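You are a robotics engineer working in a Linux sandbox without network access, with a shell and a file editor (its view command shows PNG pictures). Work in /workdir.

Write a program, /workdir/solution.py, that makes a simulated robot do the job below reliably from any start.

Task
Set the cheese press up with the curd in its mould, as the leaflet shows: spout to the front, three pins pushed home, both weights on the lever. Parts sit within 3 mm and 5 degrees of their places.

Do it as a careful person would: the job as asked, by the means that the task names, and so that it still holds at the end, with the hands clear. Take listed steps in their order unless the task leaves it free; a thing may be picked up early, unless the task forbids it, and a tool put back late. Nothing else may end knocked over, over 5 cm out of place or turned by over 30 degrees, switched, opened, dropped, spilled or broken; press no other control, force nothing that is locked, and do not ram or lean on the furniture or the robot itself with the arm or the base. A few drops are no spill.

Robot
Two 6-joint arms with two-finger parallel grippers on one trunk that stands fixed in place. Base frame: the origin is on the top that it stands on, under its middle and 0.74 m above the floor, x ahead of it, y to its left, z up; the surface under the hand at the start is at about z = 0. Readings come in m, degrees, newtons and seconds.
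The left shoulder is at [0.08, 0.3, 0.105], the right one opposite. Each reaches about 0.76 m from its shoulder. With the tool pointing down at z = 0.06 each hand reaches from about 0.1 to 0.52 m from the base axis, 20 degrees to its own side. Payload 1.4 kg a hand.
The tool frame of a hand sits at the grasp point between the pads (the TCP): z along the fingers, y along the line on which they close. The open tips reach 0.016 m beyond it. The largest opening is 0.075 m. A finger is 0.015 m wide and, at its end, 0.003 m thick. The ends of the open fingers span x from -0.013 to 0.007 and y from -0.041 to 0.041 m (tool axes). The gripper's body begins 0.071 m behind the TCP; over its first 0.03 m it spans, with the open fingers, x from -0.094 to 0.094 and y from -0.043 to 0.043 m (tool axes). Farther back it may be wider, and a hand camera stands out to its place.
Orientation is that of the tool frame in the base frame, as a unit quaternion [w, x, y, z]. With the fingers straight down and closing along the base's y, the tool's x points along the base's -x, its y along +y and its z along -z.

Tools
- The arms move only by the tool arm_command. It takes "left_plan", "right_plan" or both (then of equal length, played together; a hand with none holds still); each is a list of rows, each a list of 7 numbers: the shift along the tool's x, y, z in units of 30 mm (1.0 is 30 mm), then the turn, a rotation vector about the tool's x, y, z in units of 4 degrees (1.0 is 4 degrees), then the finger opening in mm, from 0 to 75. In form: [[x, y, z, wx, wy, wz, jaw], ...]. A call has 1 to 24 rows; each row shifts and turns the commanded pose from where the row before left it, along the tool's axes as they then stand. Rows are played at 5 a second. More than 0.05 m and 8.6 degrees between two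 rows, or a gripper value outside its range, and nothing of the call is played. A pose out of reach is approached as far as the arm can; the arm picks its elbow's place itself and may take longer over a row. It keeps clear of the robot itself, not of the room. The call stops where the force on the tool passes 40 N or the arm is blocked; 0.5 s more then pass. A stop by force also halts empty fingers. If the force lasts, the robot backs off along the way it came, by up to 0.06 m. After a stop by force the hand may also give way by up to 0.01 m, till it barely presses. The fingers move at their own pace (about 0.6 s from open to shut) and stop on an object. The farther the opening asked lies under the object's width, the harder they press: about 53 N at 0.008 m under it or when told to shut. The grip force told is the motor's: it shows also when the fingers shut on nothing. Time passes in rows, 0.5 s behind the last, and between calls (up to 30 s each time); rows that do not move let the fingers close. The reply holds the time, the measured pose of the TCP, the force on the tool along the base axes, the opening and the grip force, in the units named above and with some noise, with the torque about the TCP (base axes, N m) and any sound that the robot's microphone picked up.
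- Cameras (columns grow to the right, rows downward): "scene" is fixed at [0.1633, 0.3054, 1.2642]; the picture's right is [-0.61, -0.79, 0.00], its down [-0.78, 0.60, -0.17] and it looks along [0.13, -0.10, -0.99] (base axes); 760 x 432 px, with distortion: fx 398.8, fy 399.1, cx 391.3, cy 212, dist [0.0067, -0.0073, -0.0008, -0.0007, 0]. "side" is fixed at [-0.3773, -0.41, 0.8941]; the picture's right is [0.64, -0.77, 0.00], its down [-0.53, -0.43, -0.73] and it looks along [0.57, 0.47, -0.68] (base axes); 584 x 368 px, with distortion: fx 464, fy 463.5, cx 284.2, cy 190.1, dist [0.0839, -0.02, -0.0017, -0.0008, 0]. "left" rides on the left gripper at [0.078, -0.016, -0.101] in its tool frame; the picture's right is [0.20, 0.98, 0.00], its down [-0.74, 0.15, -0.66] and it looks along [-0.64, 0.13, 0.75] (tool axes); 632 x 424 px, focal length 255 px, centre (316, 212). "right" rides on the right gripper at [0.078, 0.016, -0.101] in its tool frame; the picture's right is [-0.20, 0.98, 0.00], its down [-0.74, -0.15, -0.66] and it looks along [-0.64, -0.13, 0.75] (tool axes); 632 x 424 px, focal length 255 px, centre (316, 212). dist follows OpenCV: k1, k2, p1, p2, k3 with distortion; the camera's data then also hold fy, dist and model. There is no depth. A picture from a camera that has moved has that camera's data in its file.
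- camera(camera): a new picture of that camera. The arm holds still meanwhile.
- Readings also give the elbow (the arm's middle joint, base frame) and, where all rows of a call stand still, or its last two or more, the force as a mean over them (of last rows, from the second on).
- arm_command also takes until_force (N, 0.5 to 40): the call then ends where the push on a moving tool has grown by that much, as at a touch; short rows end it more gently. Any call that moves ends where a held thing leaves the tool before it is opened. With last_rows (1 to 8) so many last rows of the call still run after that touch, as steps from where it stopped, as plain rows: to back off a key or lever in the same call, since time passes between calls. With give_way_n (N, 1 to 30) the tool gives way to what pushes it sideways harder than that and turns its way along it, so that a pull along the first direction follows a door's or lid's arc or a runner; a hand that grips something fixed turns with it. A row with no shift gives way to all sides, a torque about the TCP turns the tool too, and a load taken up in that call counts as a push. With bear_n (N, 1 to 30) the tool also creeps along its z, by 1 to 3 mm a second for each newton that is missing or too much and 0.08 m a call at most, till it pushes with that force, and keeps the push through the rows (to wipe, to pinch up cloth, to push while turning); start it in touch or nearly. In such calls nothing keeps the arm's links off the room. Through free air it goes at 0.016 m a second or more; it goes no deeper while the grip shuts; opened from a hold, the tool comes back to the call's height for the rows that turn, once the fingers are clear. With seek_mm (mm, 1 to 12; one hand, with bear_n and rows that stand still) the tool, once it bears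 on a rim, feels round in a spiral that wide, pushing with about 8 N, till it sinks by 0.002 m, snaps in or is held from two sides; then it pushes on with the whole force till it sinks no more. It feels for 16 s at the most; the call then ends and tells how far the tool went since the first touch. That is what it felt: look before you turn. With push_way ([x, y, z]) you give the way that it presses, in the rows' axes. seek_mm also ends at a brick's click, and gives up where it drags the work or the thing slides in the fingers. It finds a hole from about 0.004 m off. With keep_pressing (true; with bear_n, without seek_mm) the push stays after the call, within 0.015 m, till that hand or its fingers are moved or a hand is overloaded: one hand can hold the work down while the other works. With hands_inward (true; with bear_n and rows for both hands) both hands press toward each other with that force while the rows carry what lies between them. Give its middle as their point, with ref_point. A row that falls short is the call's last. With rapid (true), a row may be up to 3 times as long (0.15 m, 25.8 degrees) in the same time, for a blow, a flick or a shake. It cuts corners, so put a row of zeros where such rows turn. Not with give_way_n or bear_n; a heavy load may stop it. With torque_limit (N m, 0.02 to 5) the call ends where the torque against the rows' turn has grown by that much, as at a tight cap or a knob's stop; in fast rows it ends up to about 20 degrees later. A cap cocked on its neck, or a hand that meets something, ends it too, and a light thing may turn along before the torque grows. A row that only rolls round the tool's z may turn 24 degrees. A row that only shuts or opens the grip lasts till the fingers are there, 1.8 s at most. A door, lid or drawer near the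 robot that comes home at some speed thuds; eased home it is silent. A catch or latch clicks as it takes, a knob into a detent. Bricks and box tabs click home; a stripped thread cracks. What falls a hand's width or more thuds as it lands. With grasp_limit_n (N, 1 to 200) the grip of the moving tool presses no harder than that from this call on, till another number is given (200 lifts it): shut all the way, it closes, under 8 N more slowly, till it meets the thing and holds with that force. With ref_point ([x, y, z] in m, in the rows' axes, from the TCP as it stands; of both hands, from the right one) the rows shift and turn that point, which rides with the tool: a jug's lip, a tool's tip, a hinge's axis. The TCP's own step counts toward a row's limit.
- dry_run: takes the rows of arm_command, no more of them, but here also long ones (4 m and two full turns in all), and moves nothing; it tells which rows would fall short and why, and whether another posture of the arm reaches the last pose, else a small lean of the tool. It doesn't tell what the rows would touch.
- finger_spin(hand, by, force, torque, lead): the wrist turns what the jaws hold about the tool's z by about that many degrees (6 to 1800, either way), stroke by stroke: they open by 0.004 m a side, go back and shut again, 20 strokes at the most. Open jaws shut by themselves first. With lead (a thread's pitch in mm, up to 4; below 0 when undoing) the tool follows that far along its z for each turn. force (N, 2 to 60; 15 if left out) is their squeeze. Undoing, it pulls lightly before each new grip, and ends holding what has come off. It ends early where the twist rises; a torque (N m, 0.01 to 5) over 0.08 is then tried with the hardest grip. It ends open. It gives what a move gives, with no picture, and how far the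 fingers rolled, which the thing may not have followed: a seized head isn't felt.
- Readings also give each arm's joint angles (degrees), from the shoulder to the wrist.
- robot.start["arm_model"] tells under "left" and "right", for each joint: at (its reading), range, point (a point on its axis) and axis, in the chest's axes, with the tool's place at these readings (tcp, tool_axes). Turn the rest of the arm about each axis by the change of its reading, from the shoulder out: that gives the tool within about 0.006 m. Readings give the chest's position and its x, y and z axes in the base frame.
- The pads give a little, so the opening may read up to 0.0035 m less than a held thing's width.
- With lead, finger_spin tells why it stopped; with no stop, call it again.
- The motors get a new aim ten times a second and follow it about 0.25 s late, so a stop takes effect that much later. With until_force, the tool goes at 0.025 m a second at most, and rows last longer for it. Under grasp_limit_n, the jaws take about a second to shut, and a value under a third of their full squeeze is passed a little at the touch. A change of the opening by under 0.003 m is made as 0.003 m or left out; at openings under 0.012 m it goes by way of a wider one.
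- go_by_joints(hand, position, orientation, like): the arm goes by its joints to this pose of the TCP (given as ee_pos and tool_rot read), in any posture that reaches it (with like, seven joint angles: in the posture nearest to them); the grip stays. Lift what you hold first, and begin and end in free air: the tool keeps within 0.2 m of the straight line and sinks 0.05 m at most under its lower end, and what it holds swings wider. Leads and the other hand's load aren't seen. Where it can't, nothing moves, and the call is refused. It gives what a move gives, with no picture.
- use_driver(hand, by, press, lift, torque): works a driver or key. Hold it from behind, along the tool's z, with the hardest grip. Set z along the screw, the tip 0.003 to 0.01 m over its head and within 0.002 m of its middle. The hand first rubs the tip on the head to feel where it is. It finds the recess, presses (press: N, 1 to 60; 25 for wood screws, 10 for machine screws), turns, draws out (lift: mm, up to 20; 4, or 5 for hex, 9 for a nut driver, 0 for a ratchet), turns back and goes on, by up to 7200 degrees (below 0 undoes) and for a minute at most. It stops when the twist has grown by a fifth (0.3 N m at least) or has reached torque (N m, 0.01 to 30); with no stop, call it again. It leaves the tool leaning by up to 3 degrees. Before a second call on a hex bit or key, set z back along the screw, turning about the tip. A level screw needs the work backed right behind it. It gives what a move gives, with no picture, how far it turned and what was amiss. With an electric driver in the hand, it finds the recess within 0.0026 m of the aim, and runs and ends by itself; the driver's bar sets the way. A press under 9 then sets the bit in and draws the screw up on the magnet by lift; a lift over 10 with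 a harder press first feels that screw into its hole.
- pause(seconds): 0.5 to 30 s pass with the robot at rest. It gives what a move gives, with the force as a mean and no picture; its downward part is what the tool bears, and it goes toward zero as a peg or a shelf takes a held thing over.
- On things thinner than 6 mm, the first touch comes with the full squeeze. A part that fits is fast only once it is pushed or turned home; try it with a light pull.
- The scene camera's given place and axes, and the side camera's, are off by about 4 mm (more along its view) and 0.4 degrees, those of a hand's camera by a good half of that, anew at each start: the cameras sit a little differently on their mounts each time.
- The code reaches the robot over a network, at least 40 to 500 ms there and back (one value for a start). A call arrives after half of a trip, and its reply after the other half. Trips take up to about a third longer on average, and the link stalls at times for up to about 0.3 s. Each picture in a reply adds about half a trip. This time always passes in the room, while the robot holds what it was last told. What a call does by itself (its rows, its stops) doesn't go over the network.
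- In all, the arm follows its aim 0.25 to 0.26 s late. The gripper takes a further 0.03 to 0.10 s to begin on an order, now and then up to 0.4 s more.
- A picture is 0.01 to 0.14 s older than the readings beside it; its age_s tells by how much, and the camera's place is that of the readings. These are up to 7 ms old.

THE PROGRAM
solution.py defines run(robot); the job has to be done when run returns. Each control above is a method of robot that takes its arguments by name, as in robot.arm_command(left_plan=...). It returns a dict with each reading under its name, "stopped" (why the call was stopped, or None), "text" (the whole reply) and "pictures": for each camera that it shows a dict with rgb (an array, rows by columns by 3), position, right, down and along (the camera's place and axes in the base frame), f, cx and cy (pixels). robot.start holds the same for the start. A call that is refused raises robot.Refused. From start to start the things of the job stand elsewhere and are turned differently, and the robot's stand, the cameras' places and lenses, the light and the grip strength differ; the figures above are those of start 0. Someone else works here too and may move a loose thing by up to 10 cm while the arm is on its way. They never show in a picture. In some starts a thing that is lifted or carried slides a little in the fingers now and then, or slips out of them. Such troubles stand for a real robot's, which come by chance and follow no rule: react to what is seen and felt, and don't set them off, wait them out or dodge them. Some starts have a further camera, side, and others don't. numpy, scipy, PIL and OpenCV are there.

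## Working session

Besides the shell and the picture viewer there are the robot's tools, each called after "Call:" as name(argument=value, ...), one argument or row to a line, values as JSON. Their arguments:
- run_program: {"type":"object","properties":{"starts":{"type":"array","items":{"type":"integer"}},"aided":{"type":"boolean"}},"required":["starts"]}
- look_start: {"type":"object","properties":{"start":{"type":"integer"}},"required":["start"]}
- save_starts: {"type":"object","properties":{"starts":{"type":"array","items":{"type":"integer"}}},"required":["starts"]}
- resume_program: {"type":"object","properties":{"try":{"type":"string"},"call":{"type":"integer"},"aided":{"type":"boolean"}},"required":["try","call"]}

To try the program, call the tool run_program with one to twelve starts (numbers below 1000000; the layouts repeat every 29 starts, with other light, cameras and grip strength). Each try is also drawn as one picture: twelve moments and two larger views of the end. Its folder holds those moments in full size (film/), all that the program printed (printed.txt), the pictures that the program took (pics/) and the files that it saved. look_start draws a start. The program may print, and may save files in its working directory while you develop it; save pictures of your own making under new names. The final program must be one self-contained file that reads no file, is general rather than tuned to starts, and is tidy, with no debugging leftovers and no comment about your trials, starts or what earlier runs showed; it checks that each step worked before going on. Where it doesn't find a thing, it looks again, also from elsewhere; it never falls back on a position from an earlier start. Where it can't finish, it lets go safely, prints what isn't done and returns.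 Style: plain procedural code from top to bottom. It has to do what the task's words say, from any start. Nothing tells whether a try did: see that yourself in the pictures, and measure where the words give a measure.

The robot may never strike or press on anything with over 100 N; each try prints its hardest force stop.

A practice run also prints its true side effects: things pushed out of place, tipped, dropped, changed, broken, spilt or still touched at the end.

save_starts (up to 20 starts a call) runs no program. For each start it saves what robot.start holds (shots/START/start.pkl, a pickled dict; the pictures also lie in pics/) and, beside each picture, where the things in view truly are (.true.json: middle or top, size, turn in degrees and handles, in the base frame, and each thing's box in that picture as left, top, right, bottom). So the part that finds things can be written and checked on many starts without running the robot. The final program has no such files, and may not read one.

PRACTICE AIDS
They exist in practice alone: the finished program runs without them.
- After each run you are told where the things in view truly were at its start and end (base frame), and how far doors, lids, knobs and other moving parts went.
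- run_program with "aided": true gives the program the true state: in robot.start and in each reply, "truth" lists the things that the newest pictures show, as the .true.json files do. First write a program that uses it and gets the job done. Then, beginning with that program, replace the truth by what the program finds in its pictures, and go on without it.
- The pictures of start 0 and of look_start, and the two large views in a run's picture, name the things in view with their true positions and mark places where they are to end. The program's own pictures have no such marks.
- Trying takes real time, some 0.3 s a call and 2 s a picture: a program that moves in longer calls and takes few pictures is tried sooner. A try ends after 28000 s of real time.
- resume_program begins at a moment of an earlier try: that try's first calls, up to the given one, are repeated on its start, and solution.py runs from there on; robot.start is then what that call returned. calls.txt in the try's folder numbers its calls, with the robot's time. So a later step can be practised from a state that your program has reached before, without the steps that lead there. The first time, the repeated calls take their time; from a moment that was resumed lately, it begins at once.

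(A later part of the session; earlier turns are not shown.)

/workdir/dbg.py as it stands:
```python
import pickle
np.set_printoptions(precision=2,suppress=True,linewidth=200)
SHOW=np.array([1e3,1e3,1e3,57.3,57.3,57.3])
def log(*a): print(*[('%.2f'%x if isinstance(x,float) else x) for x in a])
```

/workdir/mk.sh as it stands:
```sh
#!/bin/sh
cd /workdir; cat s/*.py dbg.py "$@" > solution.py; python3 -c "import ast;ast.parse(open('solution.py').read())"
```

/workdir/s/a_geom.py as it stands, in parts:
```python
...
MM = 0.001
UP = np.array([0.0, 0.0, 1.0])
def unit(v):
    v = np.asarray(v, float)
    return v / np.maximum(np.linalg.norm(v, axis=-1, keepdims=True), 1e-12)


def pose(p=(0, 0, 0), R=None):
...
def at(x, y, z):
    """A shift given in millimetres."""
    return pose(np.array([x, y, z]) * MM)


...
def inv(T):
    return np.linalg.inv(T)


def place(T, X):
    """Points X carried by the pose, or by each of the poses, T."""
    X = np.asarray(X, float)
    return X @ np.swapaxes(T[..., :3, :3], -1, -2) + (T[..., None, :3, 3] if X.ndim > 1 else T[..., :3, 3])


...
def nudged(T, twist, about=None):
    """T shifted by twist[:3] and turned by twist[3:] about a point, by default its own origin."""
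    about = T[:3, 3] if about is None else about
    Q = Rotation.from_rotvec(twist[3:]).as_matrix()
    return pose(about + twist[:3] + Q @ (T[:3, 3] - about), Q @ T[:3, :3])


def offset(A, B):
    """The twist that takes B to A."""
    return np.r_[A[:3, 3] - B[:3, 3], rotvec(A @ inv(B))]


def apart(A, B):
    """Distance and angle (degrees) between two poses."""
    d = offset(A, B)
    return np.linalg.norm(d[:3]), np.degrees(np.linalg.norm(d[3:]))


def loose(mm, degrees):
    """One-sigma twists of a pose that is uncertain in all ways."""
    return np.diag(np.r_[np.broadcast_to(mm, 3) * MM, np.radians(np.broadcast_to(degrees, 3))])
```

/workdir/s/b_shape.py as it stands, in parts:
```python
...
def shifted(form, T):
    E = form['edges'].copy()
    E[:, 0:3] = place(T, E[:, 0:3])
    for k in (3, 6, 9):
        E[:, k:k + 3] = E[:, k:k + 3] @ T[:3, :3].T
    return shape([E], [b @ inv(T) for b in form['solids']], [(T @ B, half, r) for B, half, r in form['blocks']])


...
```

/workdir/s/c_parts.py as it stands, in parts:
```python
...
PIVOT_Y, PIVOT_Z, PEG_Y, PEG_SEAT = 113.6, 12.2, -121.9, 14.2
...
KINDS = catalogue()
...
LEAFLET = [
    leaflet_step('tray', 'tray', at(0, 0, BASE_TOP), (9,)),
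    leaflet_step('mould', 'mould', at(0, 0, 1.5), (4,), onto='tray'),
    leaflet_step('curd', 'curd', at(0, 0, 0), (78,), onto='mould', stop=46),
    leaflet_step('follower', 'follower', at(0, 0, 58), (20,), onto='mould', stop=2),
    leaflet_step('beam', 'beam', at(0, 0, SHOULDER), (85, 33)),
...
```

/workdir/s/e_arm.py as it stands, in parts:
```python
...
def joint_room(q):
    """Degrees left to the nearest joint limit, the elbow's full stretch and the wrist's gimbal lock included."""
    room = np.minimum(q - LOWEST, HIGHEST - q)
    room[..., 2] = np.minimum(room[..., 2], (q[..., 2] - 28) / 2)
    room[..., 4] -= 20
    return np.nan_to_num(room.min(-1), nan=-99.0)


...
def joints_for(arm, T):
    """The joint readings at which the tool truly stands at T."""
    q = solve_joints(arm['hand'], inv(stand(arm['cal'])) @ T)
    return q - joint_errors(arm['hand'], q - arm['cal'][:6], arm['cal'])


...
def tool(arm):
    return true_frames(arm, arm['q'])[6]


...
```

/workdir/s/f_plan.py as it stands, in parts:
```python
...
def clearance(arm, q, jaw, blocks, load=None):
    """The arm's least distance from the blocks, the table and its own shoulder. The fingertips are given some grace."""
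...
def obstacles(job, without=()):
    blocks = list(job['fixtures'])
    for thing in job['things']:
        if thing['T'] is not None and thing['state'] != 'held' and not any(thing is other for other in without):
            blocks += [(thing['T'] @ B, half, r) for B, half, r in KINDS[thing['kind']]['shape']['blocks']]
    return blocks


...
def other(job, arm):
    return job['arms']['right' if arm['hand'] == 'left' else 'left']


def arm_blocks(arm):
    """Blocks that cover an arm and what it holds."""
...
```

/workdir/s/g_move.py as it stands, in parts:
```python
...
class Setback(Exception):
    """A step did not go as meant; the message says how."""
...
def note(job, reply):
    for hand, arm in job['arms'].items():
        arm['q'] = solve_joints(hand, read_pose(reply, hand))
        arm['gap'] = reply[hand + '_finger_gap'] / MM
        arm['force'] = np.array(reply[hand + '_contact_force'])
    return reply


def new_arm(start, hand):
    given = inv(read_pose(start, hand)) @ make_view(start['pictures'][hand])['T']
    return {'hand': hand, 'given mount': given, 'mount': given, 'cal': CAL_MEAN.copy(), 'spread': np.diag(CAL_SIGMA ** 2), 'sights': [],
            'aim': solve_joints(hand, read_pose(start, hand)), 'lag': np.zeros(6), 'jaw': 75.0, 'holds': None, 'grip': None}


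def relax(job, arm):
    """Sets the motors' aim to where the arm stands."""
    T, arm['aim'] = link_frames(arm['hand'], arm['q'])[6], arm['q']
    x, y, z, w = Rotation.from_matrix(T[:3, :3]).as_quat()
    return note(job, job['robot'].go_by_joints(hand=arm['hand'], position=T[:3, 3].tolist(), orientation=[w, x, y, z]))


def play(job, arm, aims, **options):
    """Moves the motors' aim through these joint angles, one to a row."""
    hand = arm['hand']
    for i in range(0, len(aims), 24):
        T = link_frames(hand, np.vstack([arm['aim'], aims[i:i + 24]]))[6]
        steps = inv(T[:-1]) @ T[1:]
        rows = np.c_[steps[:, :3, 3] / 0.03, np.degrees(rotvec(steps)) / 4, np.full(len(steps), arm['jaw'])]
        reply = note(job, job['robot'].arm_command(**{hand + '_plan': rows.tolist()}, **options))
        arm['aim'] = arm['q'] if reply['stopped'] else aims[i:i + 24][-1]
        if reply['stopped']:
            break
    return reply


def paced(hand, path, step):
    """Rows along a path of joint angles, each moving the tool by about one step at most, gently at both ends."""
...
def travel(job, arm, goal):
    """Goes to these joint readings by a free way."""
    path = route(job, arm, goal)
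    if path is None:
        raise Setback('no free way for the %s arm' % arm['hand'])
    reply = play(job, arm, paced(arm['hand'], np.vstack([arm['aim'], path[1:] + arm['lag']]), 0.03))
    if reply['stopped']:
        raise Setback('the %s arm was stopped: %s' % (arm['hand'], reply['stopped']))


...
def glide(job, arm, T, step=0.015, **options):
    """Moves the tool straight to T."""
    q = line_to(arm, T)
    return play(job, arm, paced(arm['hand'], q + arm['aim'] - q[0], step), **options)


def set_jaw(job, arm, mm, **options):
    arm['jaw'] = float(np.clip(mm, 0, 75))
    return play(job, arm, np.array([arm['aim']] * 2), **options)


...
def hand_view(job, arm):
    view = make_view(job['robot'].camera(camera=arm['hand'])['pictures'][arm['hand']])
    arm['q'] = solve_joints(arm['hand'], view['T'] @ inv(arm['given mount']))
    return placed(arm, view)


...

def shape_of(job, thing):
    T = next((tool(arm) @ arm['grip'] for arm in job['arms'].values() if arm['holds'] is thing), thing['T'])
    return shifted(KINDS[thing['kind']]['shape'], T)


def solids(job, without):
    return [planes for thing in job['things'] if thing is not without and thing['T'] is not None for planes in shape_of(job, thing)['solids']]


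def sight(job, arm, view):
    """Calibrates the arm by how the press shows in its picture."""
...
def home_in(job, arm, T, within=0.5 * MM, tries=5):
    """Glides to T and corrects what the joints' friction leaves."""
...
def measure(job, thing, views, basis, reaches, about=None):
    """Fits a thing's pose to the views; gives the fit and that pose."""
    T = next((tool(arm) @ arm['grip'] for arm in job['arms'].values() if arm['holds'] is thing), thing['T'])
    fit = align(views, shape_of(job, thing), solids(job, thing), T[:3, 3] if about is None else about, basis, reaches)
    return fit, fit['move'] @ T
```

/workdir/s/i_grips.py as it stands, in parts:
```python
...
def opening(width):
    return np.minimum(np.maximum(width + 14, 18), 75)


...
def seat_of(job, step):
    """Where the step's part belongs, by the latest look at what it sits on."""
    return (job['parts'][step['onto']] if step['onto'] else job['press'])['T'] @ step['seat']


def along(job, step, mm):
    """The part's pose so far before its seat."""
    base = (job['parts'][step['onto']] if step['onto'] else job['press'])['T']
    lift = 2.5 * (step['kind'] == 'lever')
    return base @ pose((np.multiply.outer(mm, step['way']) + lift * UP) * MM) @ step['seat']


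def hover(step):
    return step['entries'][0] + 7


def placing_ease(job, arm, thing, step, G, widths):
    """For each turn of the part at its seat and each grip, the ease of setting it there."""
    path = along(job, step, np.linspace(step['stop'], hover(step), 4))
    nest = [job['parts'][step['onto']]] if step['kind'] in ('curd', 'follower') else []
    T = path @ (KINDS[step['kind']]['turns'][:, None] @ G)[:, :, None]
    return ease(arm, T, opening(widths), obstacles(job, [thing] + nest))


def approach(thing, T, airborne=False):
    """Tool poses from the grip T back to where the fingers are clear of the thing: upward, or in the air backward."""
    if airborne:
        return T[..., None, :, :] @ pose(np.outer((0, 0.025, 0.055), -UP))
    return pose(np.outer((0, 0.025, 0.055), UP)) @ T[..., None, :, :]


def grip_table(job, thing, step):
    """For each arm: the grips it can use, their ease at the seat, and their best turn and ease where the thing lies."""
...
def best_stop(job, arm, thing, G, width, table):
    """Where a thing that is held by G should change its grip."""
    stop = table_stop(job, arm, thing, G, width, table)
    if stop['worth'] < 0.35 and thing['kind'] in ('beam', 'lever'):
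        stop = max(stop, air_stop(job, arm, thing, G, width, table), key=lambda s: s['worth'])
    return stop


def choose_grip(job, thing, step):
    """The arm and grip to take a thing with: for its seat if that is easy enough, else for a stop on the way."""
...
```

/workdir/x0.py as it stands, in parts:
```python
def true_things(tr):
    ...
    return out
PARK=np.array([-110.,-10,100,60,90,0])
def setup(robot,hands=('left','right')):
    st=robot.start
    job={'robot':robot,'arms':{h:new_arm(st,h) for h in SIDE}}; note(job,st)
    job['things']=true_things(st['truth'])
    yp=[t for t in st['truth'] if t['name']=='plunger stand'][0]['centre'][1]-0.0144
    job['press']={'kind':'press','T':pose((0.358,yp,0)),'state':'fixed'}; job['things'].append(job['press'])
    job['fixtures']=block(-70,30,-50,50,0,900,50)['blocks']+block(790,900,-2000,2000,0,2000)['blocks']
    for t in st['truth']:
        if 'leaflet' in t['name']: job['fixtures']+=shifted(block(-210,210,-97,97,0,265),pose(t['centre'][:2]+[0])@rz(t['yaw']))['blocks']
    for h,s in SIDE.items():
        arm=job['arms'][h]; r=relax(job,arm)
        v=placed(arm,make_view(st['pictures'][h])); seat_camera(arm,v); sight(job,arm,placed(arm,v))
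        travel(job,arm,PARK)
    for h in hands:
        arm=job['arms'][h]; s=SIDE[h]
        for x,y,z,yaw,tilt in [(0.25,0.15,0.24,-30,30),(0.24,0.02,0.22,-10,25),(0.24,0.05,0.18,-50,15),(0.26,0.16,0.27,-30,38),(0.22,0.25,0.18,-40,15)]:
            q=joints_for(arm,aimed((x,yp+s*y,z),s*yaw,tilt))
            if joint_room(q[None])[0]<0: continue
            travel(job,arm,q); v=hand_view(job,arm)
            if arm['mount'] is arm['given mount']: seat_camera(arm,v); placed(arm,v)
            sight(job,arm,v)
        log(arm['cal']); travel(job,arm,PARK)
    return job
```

```bash
cd /workdir; python3 - <<'E'
s=open('s/g_move.py').read()
a=s.index("def relax("); b=s.index("def play(")
s=s[:a]+s[b:]
s=s.replace("reply = play(job, arm, paced(arm['hand'], np.vstack([arm['aim'], path[1:] + arm['lag']]), 0.03))","arm['aim'] = arm['q']\n    reply = play(job, arm, paced(arm['hand'], path, 0.03))").replace(" 'lag': np.zeros(6),","")
a=s.index("def shape_of("); b=s.index("def solids(")
s=s[:a]+'''def pose_of(job, thing):
    return next((tool(arm) @ arm['grip'] for arm in job['arms'].values() if arm['holds'] is thing), thing['T'])


def shape_of(job, thing):
    return shifted(KINDS[thing['kind']]['shape'], pose_of(job, thing))


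'''+s[b:]
s=s.replace("    T = next((tool(arm) @ arm['grip'] for arm in job['arms'].values() if arm['holds'] is thing), thing['T'])\n    fit","    T = pose_of(job, thing)\n    fit")
open('s/g_move.py','w').write(s)
s=open('x0.py').read()
s=s.replace("; r=relax(job,arm)","").replace("PARK=np.array([-110.,-10,100,60,90,0])\n","").replace("job['things']=true_things(st['truth'])","job['things']=true_things(st['truth']); job['parts']={}")
open('x0.py','w').write(s)
E
cat > s/j_hands.py <<'E'
# ---------------------------------------------------------------- taking, passing on and letting go

PARK = np.array([-110.0, -10, 100, 60, 90, 0])


def park(job, arm):
    if np.abs(arm['q'] - PARK).max() > 5:
        travel(job, arm, PARK)


def in_tool_axes(arm, basis):
    return np.kron(np.eye(2), tool(arm)[:3, :3]) @ basis


def look_in_hand(job, arm, view, wide=False):
    """Measures how the held thing sits in the fingers."""
    thing, T = arm['holds'], tool(arm)
    if arm['gap'] < arm['width'] - 5 or arm['gap'] < 0.4:
        raise Setback('the %s has slipped out of the fingers' % thing['kind'])
    fit, P = measure(job, thing, [view], in_tool_axes(arm, loose((1.5, 0.7, 1.5), (1, 2, 1))), (7, 4, 3), T[:3, 3])
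    if wide or fit['share'] < 0.75:
        fit, P = max((fit, P), measure(job, thing, [view], in_tool_axes(arm, loose((5, 1, 5), (2.5, 7, 2.5))), (30, 12, 5, 3), T[:3, 3]), key=lambda m: m[0]['count'])
    log('in hand', fit['share'], fit['count'], arm['gap'], offset(inv(T) @ P @ inv(arm['grip']), np.eye(4)) * SHOW)
    snap(job, view, [(thing, P)])
    if fit['share'] < 0.4:
        raise Setback('the %s is not in the fingers as it was taken' % thing['kind'])
    arm['grip'] = inv(T) @ P


def withdraw(job, arm):
    """Draws the open fingers straight off what they held, by the easiest way."""
    T = tool(arm)
    ways = unit([UP, -T[:3, 2], UP - T[:3, 2], -T[:3, 2] * (1, 1, 0) + 0.4 * UP])
    paths = pose(ways[:, None] * np.array([0.004, 0.012, 0.025, 0.04])[:, None]) @ T
    q = joints_for(arm, paths)
    room = clearance(arm, np.nan_to_num(q), arm['gap'], obstacles(job) + arm_blocks(other(job, arm)))
    able = np.minimum.accumulate(joint_room(q) > 0, 1)
    worth = np.where(able, np.minimum(room, 15 * MM) + 20 * MM + 3 * np.minimum(room - 5 * MM, 0), 0).sum(1)
    best = np.argmax(worth)
    if able[best, 0]:
        glide(job, arm, paths[best, able[best].sum() - 1])


def let_go(job, arm):
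    thing = arm['holds']
    thing['T'] = pose_of(job, thing)
    set_jaw(job, arm, opening(arm['width']))
    arm['holds'] = None
    if other(job, arm)['holds'] is not thing:
        thing['state'] = 'loose'
    withdraw(job, arm)


def take(job, arm, thing, G, width, view, airborne=False):
    """From the start of its approach, closes the hand on a thing."""
    basis = loose(2, 1.5) if airborne else loose((2, 2, 1.5), (0.3, 0.3, 1.5))
    path = approach(thing, thing['T'] @ G, airborne)
    glide(job, arm, path[2])
    near = nudged(path[0], offset(path[1], path[0]) * 0.2)
    if glide(job, arm, near, until_force=9)['stopped']:
        glide(job, arm, path[2])
        raise Setback('the fingers met something on the way to the ' + thing['kind'])
    fit, T = measure(job, thing, [view, hand_view(job, arm)], basis, (7, 4, 3))
    log('near', fit['share'], fit['count'], offset(T, thing['T']) * SHOW)
    if fit['share'] < 0.5:
        glide(job, arm, path[2])
        raise Setback('the %s is no longer where it was seen' % thing['kind'])
    thing['T'] = T
    home_in(job, arm, T @ G, 0.8 * MM, 3)
    grip = inv(tool(arm)) @ T
    set_jaw(job, arm, 0, grasp_limit_n=KINDS[thing['kind']]['squeeze'])
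    log('shut', arm['gap'], offset(tool(arm), T @ G) * SHOW)
    if not width - 4.5 < arm['gap'] < width + 3.5 or arm['gap'] < 0.4:
        set_jaw(job, arm, opening(width))
        withdraw(job, arm)
        raise Setback('the fingers did not close on the %s as meant' % thing['kind'])
    centred = inv(G)
    centred[[0, 2], 3] += place(grip @ G, np.zeros(3))[[0, 2]]
    arm.update(holds=thing, grip=centred, width=width)
    thing['state'] = 'held'


def fetch(job, thing, step):
    """Picks a loose thing up; gives the arm that holds it."""
    for _ in range(4):
        choice = choose_grip(job, thing, step)
        arm, G, planned = choice['arm'], choice['G'], thing['T']
        log('grip', thing['kind'], arm['hand'], choice['worth'], 'stop' in choice, np.degrees(np.arccos(-G[2, 2])), G[:3, 3] * 1e3)
        park(job, other(job, arm))
        arm['jaw'] = opening(choice['width'])
        travel(job, arm, joints_for(arm, approach(thing, planned @ G)[2]))
        view = hand_view(job, arm)
        relocate(job, thing, view)
        distance, angle = apart(thing['T'], planned)
        if distance < 12 * MM and angle < 7:
            break
    else:
        raise Setback('the %s keeps moving' % thing['kind'])
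    take(job, arm, thing, G, choice['width'], view)
    glide(job, arm, at(0, 0, 45) @ tool(arm))
    look_in_hand(job, arm, hand_view(job, arm), True)
    return arm


def lay_down(job, arm, T):
    """Sets the held thing down on the table at T."""
    travel(job, arm, joints_for(arm, at(0, 0, 35) @ T @ inv(arm['grip'])))
    look_in_hand(job, arm, hand_view(job, arm))
    home_in(job, arm, at(0, 0, 5) @ T @ inv(arm['grip']), 1 * MM, 2)
    glide(job, arm, at(0, 0, -1) @ T @ inv(arm['grip']), 0.002, until_force=5)
    thing = arm['holds']
    let_go(job, arm)
    thing['T'] = T


def hand_over(job, arm, stop):
    """The other hand takes the held thing in the air; gives that arm."""
    thing, taker = arm['holds'], stop['taker']
    park(job, taker)
    travel(job, arm, joints_for(arm, stop['T'] @ inv(arm['grip'])))
    look_in_hand(job, arm, hand_view(job, arm))
    thing['T'] = pose_of(job, thing)
    taker['jaw'] = opening(stop['width']) + 8
    travel(job, taker, joints_for(taker, approach(thing, thing['T'] @ stop['G'], True)[2]))
    view = hand_view(job, taker)
    fit, thing['T'] = measure(job, thing, [view], loose(4, 1.5), (16, 7, 4, 3))
    if fit['share'] < 0.5:
        raise Setback('the %s hand does not see the %s that it is to take over' % (taker['hand'], thing['kind']))
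    arm['grip'] = inv(tool(arm)) @ thing['T']
    take(job, taker, thing, stop['G'], stop['width'], view, True)
    let_go(job, arm)
    park(job, arm)
    look_in_hand(job, taker, hand_view(job, taker), True)
    return taker


def seat_turn(job, arm, step):
    """The ease with which the arm can set the part it holds, and the part's best turn for that."""
    there = placing_ease(job, arm, arm['holds'], step, inv(arm['grip'])[None], arm['width'])[:, 0]
    return there.max(), KINDS[step['kind']]['turns'][np.argmax(there)]


def bring(job, thing, step):
    """Gets a thing into a hand that can set it in its seat; gives that arm."""
    arm = next((arm for arm in job['arms'].values() if arm['holds'] is thing), None)
    for _ in range(4):
        arm = arm or fetch(job, thing, step)
        there = seat_turn(job, arm, step)[0]
        if there > 0.2:
            return arm
        stop = best_stop(job, arm, thing, inv(arm['grip']), arm['width'], grip_table(job, thing, step))
        log('stop', there, stop['worth'], stop.get('taker') is not None)
        if there > 0 and there + 0.15 > stop['worth']:
            return arm
        if stop['worth'] <= 0:
            break
        arm = hand_over(job, arm, stop) if stop['taker'] else lay_down(job, arm, stop['T'])
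    raise Setback('no arm can bring the %s to its seat' % thing['kind'])


# ---------------------------------------------------------------- setting a part in its seat

def look_at_seat(job, arm, step):
    """One picture measures the arm against the press, the part in the hand, and the part that it goes onto."""
    view = hand_view(job, arm)
    sight(job, arm, view)
    look_in_hand(job, arm, view)
    if step['onto']:
        base = job['parts'][step['onto']]
        if base['kind'] == 'lever':
            fit, T = measure(job, base, [view], loose((0.3, 0.3, 0.3), (1.5, 0.7, 0.7)), (7, 4, 3), place(base['T'], MM * np.array([0, PIVOT_Y, PIVOT_Z])))
        else:
            fit, T = measure(job, base, [view], loose((1.5, 1.5, 0.3), (0.2, 0.2, 1)), (7, 4, 3))
        log('onto', fit['share'], fit['count'], offset(T, base['T']) * SHOW)
        snap(job, view, [(base, T)])
        if fit['share'] > 0.5:
            base['T'] = T


def set_part(job, arm, step):
    thing, turn = arm['holds'], seat_turn(job, arm, step)[1]
    way = (job['parts'][step['onto']] if step['onto'] else job['press'])['T'][:3, :3] @ step['way']

    def goal(mm):
        return along(job, step, mm) @ turn @ inv(arm['grip'])

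    def depth():
        return (pose_of(job, thing)[:3, 3] - along(job, step, 0)[:3, 3]) @ way / MM

    first = step['entries'][0]
    travel(job, arm, joints_for(arm, goal(hover(step))))
    look_at_seat(job, arm, step)
    home_in(job, arm, goal(first + 4), 0.8 * MM, 2)
    look_at_seat(job, arm, step)
    home_in(job, arm, goal(first + 1.5), 0.35 * MM)
    log('entry', offset(tool(arm), goal(first + 1.5)) * SHOW)
    free = arm['aim'] - joints_for(arm, goal(first + 1.5))
    marks = [first + 1.5]
    for mark in [m for entry in step['entries'] for m in (entry + 1.5, entry - 4)][1:] + [step['stop'] - 1]:
        if step['stop'] - 1 <= mark < marks[-1]:
            marks += list(np.linspace(marks[-1], mark, int((marks[-1] - mark) / 13) + 2)[1:])
    for mark in marks[1:]:
        reply = play(job, arm, paced(arm['hand'], np.array([arm['aim'], joints_for(arm, goal(mark)) + free]), 0.004))
        log('feed', mark, depth(), offset(tool(arm), goal(depth())) * SHOW, arm['force'], reply['stopped'])
        if depth() > max(mark, step['stop']) + 2.2:
            rows = [[0.0] * 6 + [arm['jaw']]] * 3
            reply = note(job, job['robot'].arm_command(**{arm['hand'] + '_plan': rows}, bear_n=8, seek_mm=4, push_way=(-way @ tool(arm)[:3, :3]).tolist()))
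            log('seek', depth(), offset(tool(arm), goal(depth())) * SHOW, reply['stopped'], reply['text'][:300])
            arm['aim'] = arm['q']
            snap(job, hand_view(job, arm), [(thing, pose_of(job, thing))])
            if depth() > max(mark, step['stop']) + 2.2:
                glide(job, arm, goal(hover(step)))
                raise Setback('the %s does not go in' % step['name'])
            free = arm['aim'] - joints_for(arm, goal(depth()))
    if step['push']:
        for mark in (-3, -6, -9):
            reply = play(job, arm, paced(arm['hand'], np.array([arm['aim'], joints_for(arm, goal(mark)) + free]), 0.004))
            log('push', mark, depth(), offset(tool(arm), goal(depth())) * SHOW, arm['force'], reply['stopped'])
        play(job, arm, paced(arm['hand'], np.array([arm['aim'], joints_for(arm, goal(depth() - 0.5)) + free]), 0.004))
    if step['kind'] == 'lever':
        glide(job, arm, at(0, 0, -3.5) @ tool(arm), 0.003)
    let_go(job, arm)
    thing.update(T=seat_of(job, step) @ turn, state='set')
    job['parts'][step['name']] = thing
    view = hand_view(job, arm)
    sight(job, arm, view)
    fit, T = measure(job, thing, [view], loose(2, 2), (12, 5, 3))
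    log('seated', step['name'], fit['share'], fit['count'], offset(T, thing['T']) * SHOW)
    snap(job, view, [(thing, T)])
    if fit['share'] > 0.5 and thing['kind'] in ('tray', 'lever'):
        thing['T'] = T


E
cat >> dbg.py <<'E'
SNAPS=[]
def snap(job,view,items):
    SNAPS.append(1); d={k:v for k,v in view.items() if k!='lab'}
    d['rgb']=(cv2.cvtColor(view['lab'],cv2.COLOR_Lab2RGB)*255).astype(np.uint8) if 'rgb' not in view else view['rgb']
    pickle.dump((d,[(t['kind'],T) for t,T in items],[(t['kind'],pose_of(job,t)) for t in job['things'] if t['T'] is not None and not any(t is u for u,_ in items)]),open('snap%03d.pkl'%len(SNAPS),'wb')); print('   snap',len(SNAPS))
_make_view=make_view
def make_view(p): return dict(_make_view(p),rgb=p['rgb'])
E
cat > x1.py <<'E'
def relocate(job,thing,view):
    fit,T=measure(job,thing,[view],loose((6,6,1.5),(.3,.3,4)),(20,8,4,3)); log('found',fit['share'],fit['count'],offset(T,thing['T'])*SHOW); snap(job,view,[(thing,T)])
    if fit['share']<0.4: raise Setback('not found')
    thing['T']=T
def run(robot):
    job=setup(robot)
    for step in LEAFLET:
        log('=====',step['name']); cs=[]
        for th in job['things']:
            if th['kind']==step['kind'] and th['state']=='loose':
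                try: cs.append((choose_grip(job,th,step)['worth'],th))
                except Setback: pass
        th=max(cs,key=lambda c:c[0])[1]
        try: set_part(job,bring(job,th,step),step)
        except Setback as e: log('SETBACK',e); return
    for a in job['arms'].values(): park(job,a)
E
./mk.sh x0.py x1.py
```

```text
(no output)
```

Call:
run_program(
  starts=[8],
  aided=true,
)

```text
start 8: the program ran to its end; ended at 124 s after 64 calls; force stops 0; side effects: none; picture: runs/009_start8/film.png
truly, at the start (base frame, m): steel whey tray middle [0.252, 0.386, 0.009], turned -68.0 degrees; white cheese mould middle [0.167, 0.142, 0.039], turned -60.0 degrees; fresh curd middle [0.353, 0.233, 0.035], turned -77.0 degrees; green follower middle [0.532, 0.005, 0.017], turned 110.0 degrees; oak cross beam middle [0.245, -0.167, 0.012], turned -88.0 degrees; red press pin middle [0.329, -0.159, 0.008], turned -111.0 degrees; red press pin middle [0.355, -0.231, 0.008], turned -70.0 degrees; red press pin middle [0.337, -0.293, 0.008], turned -98.0 degrees; beech plunger middle [0.165, -0.104, 0.037], turned -118.0 degrees; ash lever middle [0.448, -0.316, 0.028], turned -87.0 degrees; iron press weight middle [0.204, -0.368, 0.009], turned -102.0 degrees; iron press weight middle [0.294, -0.43, 0.009], turned -133.0 degrees; curd stand middle [0.353, 0.233, 0.003], turned -77.0 degrees; cheese press leaflet middle [0.658, 0.382, 0.133], turned -89.0 degrees; plunger stand middle [0.233, 0.035, 0.013], turned -90.0 degrees
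truly, at the end (base frame, m): steel whey tray middle [0.346, 0.019, 0.031], turned -87.0 degrees; white cheese mould middle [0.167, 0.142, 0.039], turned -60.0 degrees; fresh curd middle [0.353, 0.233, 0.035], turned -77.0 degrees; green follower middle [0.532, 0.005, 0.017], turned 110.0 degrees; oak cross beam middle [0.245, -0.167, 0.012], turned -88.0 degrees; red press pin middle [0.329, -0.159, 0.008], turned -111.0 degrees; red press pin middle [0.355, -0.231, 0.008], turned -70.0 degrees; red press pin middle [0.337, -0.293, 0.008], turned -98.0 degrees; beech plunger middle [0.165, -0.104, 0.037], turned -118.0 degrees; ash lever middle [0.448, -0.316, 0.028], turned -87.0 degrees; iron press weight middle [0.204, -0.368, 0.009], turned -102.0 degrees; iron press weight middle [0.294, -0.43, 0.009], turned -133.0 degrees; plunger stand middle [0.233, 0.035, 0.013], turned -90.0 degrees; curd stand middle [0.353, 0.233, 0.003], turned -77.0 degrees
sight left 0.81 55 55.83 [-2.36  0.01 -1.29  0.65 -3.48  1.05]
sight right 0.92 49 55.68 [ 0.43 -1.21  0.33  0.91 -3.57 -1.65]
sight left 0.97 475 15.61 [ 0.73 -5.79  4.78 -0.02 -0.83  0.35]
sight left 0.98 396 5.91 [ 0.4   0.81  0.44 -0.08 -0.04  0.19]
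sight left 0.94 453 4.28 [-0.17  0.49  0.22 -0.05  0.03  0.11]
sight left 0.96 382 4.29 [ 0.49  0.51  0.17  0.02 -0.02  0.02]
sight left 0.90 284 4.28 [ 0.42 -0.99 -0.42 -0.13 -0.04  0.02]
[ 0.35  0.11  0.08  3.48 -0.9  -0.78 17.06  4.45 -3.46  0.07 -0.72  0.04  0.09  0.27  0.32  0.   -0.02  0.    0.11  0.06  0.01]
sight right 0.92 455 21.17 [-7.81  8.47  4.98  2.91 -1.08 -0.22]
sight right 0.93 380 5.94 [-0.13  0.19  0.49  0.06  0.09 -0.06]
sight right 0.95 451 4.36 [ 0.18 -1.6   0.2  -0.07  0.17 -0.28]
sight right 0.95 395 4.37 [ 1.08 -0.16  0.35 -0.02 -0.04  0.02]
sight right 0.90 270 4.33 [0.32 0.46 0.41 0.26 0.07 0.01]
[ 0.16  0.23  0.25  4.75  0.76 -1.83 22.37  1.96 -6.7  -0.48 -1.19  0.03  0.08  0.3   0.24 -0.37  0.11  0.08  0.    0.03 -0.03]
===== tray
grip tray left 0.69 False 31.33 [-51.5  -23.38  22.05]
found 0.75 206 [-0.43  0.63  0.89  0.01 -0.24 -1.19]
   snap 1
near 0.67 367 [ 0.09  0.06 -0.09 -0.03  0.01  0.08]
shut 1.90 [ 0.47  0.52 -0.16  0.22  0.1   0.26]
in hand 0.67 176 1.90 [ 0.78 -1.01 -1.39 -6.96  2.09  7.7 ]
   snap 2
sight left 0.48 92 4.98 [-1.16  1.1   0.15 -0.08  0.03  0.04]
in hand 0.64 167 1.90 [ 0.49 -0.69  0.09  0.16  0.43  0.45]
   snap 3
sight left 0.49 91 5.02 [-1.51  0.59  0.33 -0.06 -0.02  0.01]
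in hand 0.63 165 1.90 [ 0.28 -0.42 -0.78  0.12  0.22 -0.15]
   snap 4
entry [-0.07  0.7  -1.32  0.04  0.1   0.09]
feed 5.00 5.18 [-0.51  0.86 -0.06 -0.1  -0.12  0.16] [0.  0.4 1.3] None
feed -1.00 1.51 [-1.    1.11  0.03 -0.2  -0.07  0.14] [-2.3  0.6  6.6] None
sight left 0.56 113 4.89 [-1.23  1.02  0.13 -0.08  0.08 -0.08]
seated tray 0.62 168 [ 0.64  0.42  0.36  0.1  -0.29 -3.08]
   snap 5
===== mould
grip mould right 1.00 False 25.00 [-3.29 -3.29 61.97]
found 0.58 110 [-0.88 -0.87  0.25 -0.08  0.01  0.  ]
   snap 6
near 0.40 153 [ 0.   -0.06 -0.05 -0.06  0.    0.  ]
SETBACK the mould is no longer where it was seen
```

```bash
cd /workdir; ls; wc -l s/*.py *.py
```

```text
ba.pkl
ba.py
dbg.py
dev.py
e1.py
e2.py
fit.py
g1.py
g2.py
g3.py
g4.py
g5.py
g6.py
kin.py
mk.sh
models.py
mont.py
old
p1.py
p2.py
p3.py
params.json
pics
runs
s
shots
show.py
solution.py
src
start0
t1.py
t2.py
t3.py
t4.py
t5.py
up.py
v
x0.py
x1.py
    95 s/a_geom.py
    97 s/b_shape.py
   126 s/c_parts.py
   161 s/d_vision.py
   112 s/e_arm.py
   136 s/f_plan.py
   155 s/g_move.py
   152 s/i_grips.py
   233 s/j_hands.py
    83 ba.py
    11 dbg.py
    32 dev.py
    39 e1.py
    38 e2.py
    34 fit.py
     7 g1.py
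    23 g2.py
    30 g3.py
     9 g4.py
    12 g5.py
    26 g6.py
    52 kin.py
    80 models.py
    10 mont.py
    29 p1.py
    27 p2.py
    24 p3.py
    32 show.py
  1326 solution.py
    27 t1.py
    16 t2.py
    13 t3.py
    23 t4.py
    33 t5.py
     6 up.py
    32 x0.py
    16 x1.py
  3357 total
```

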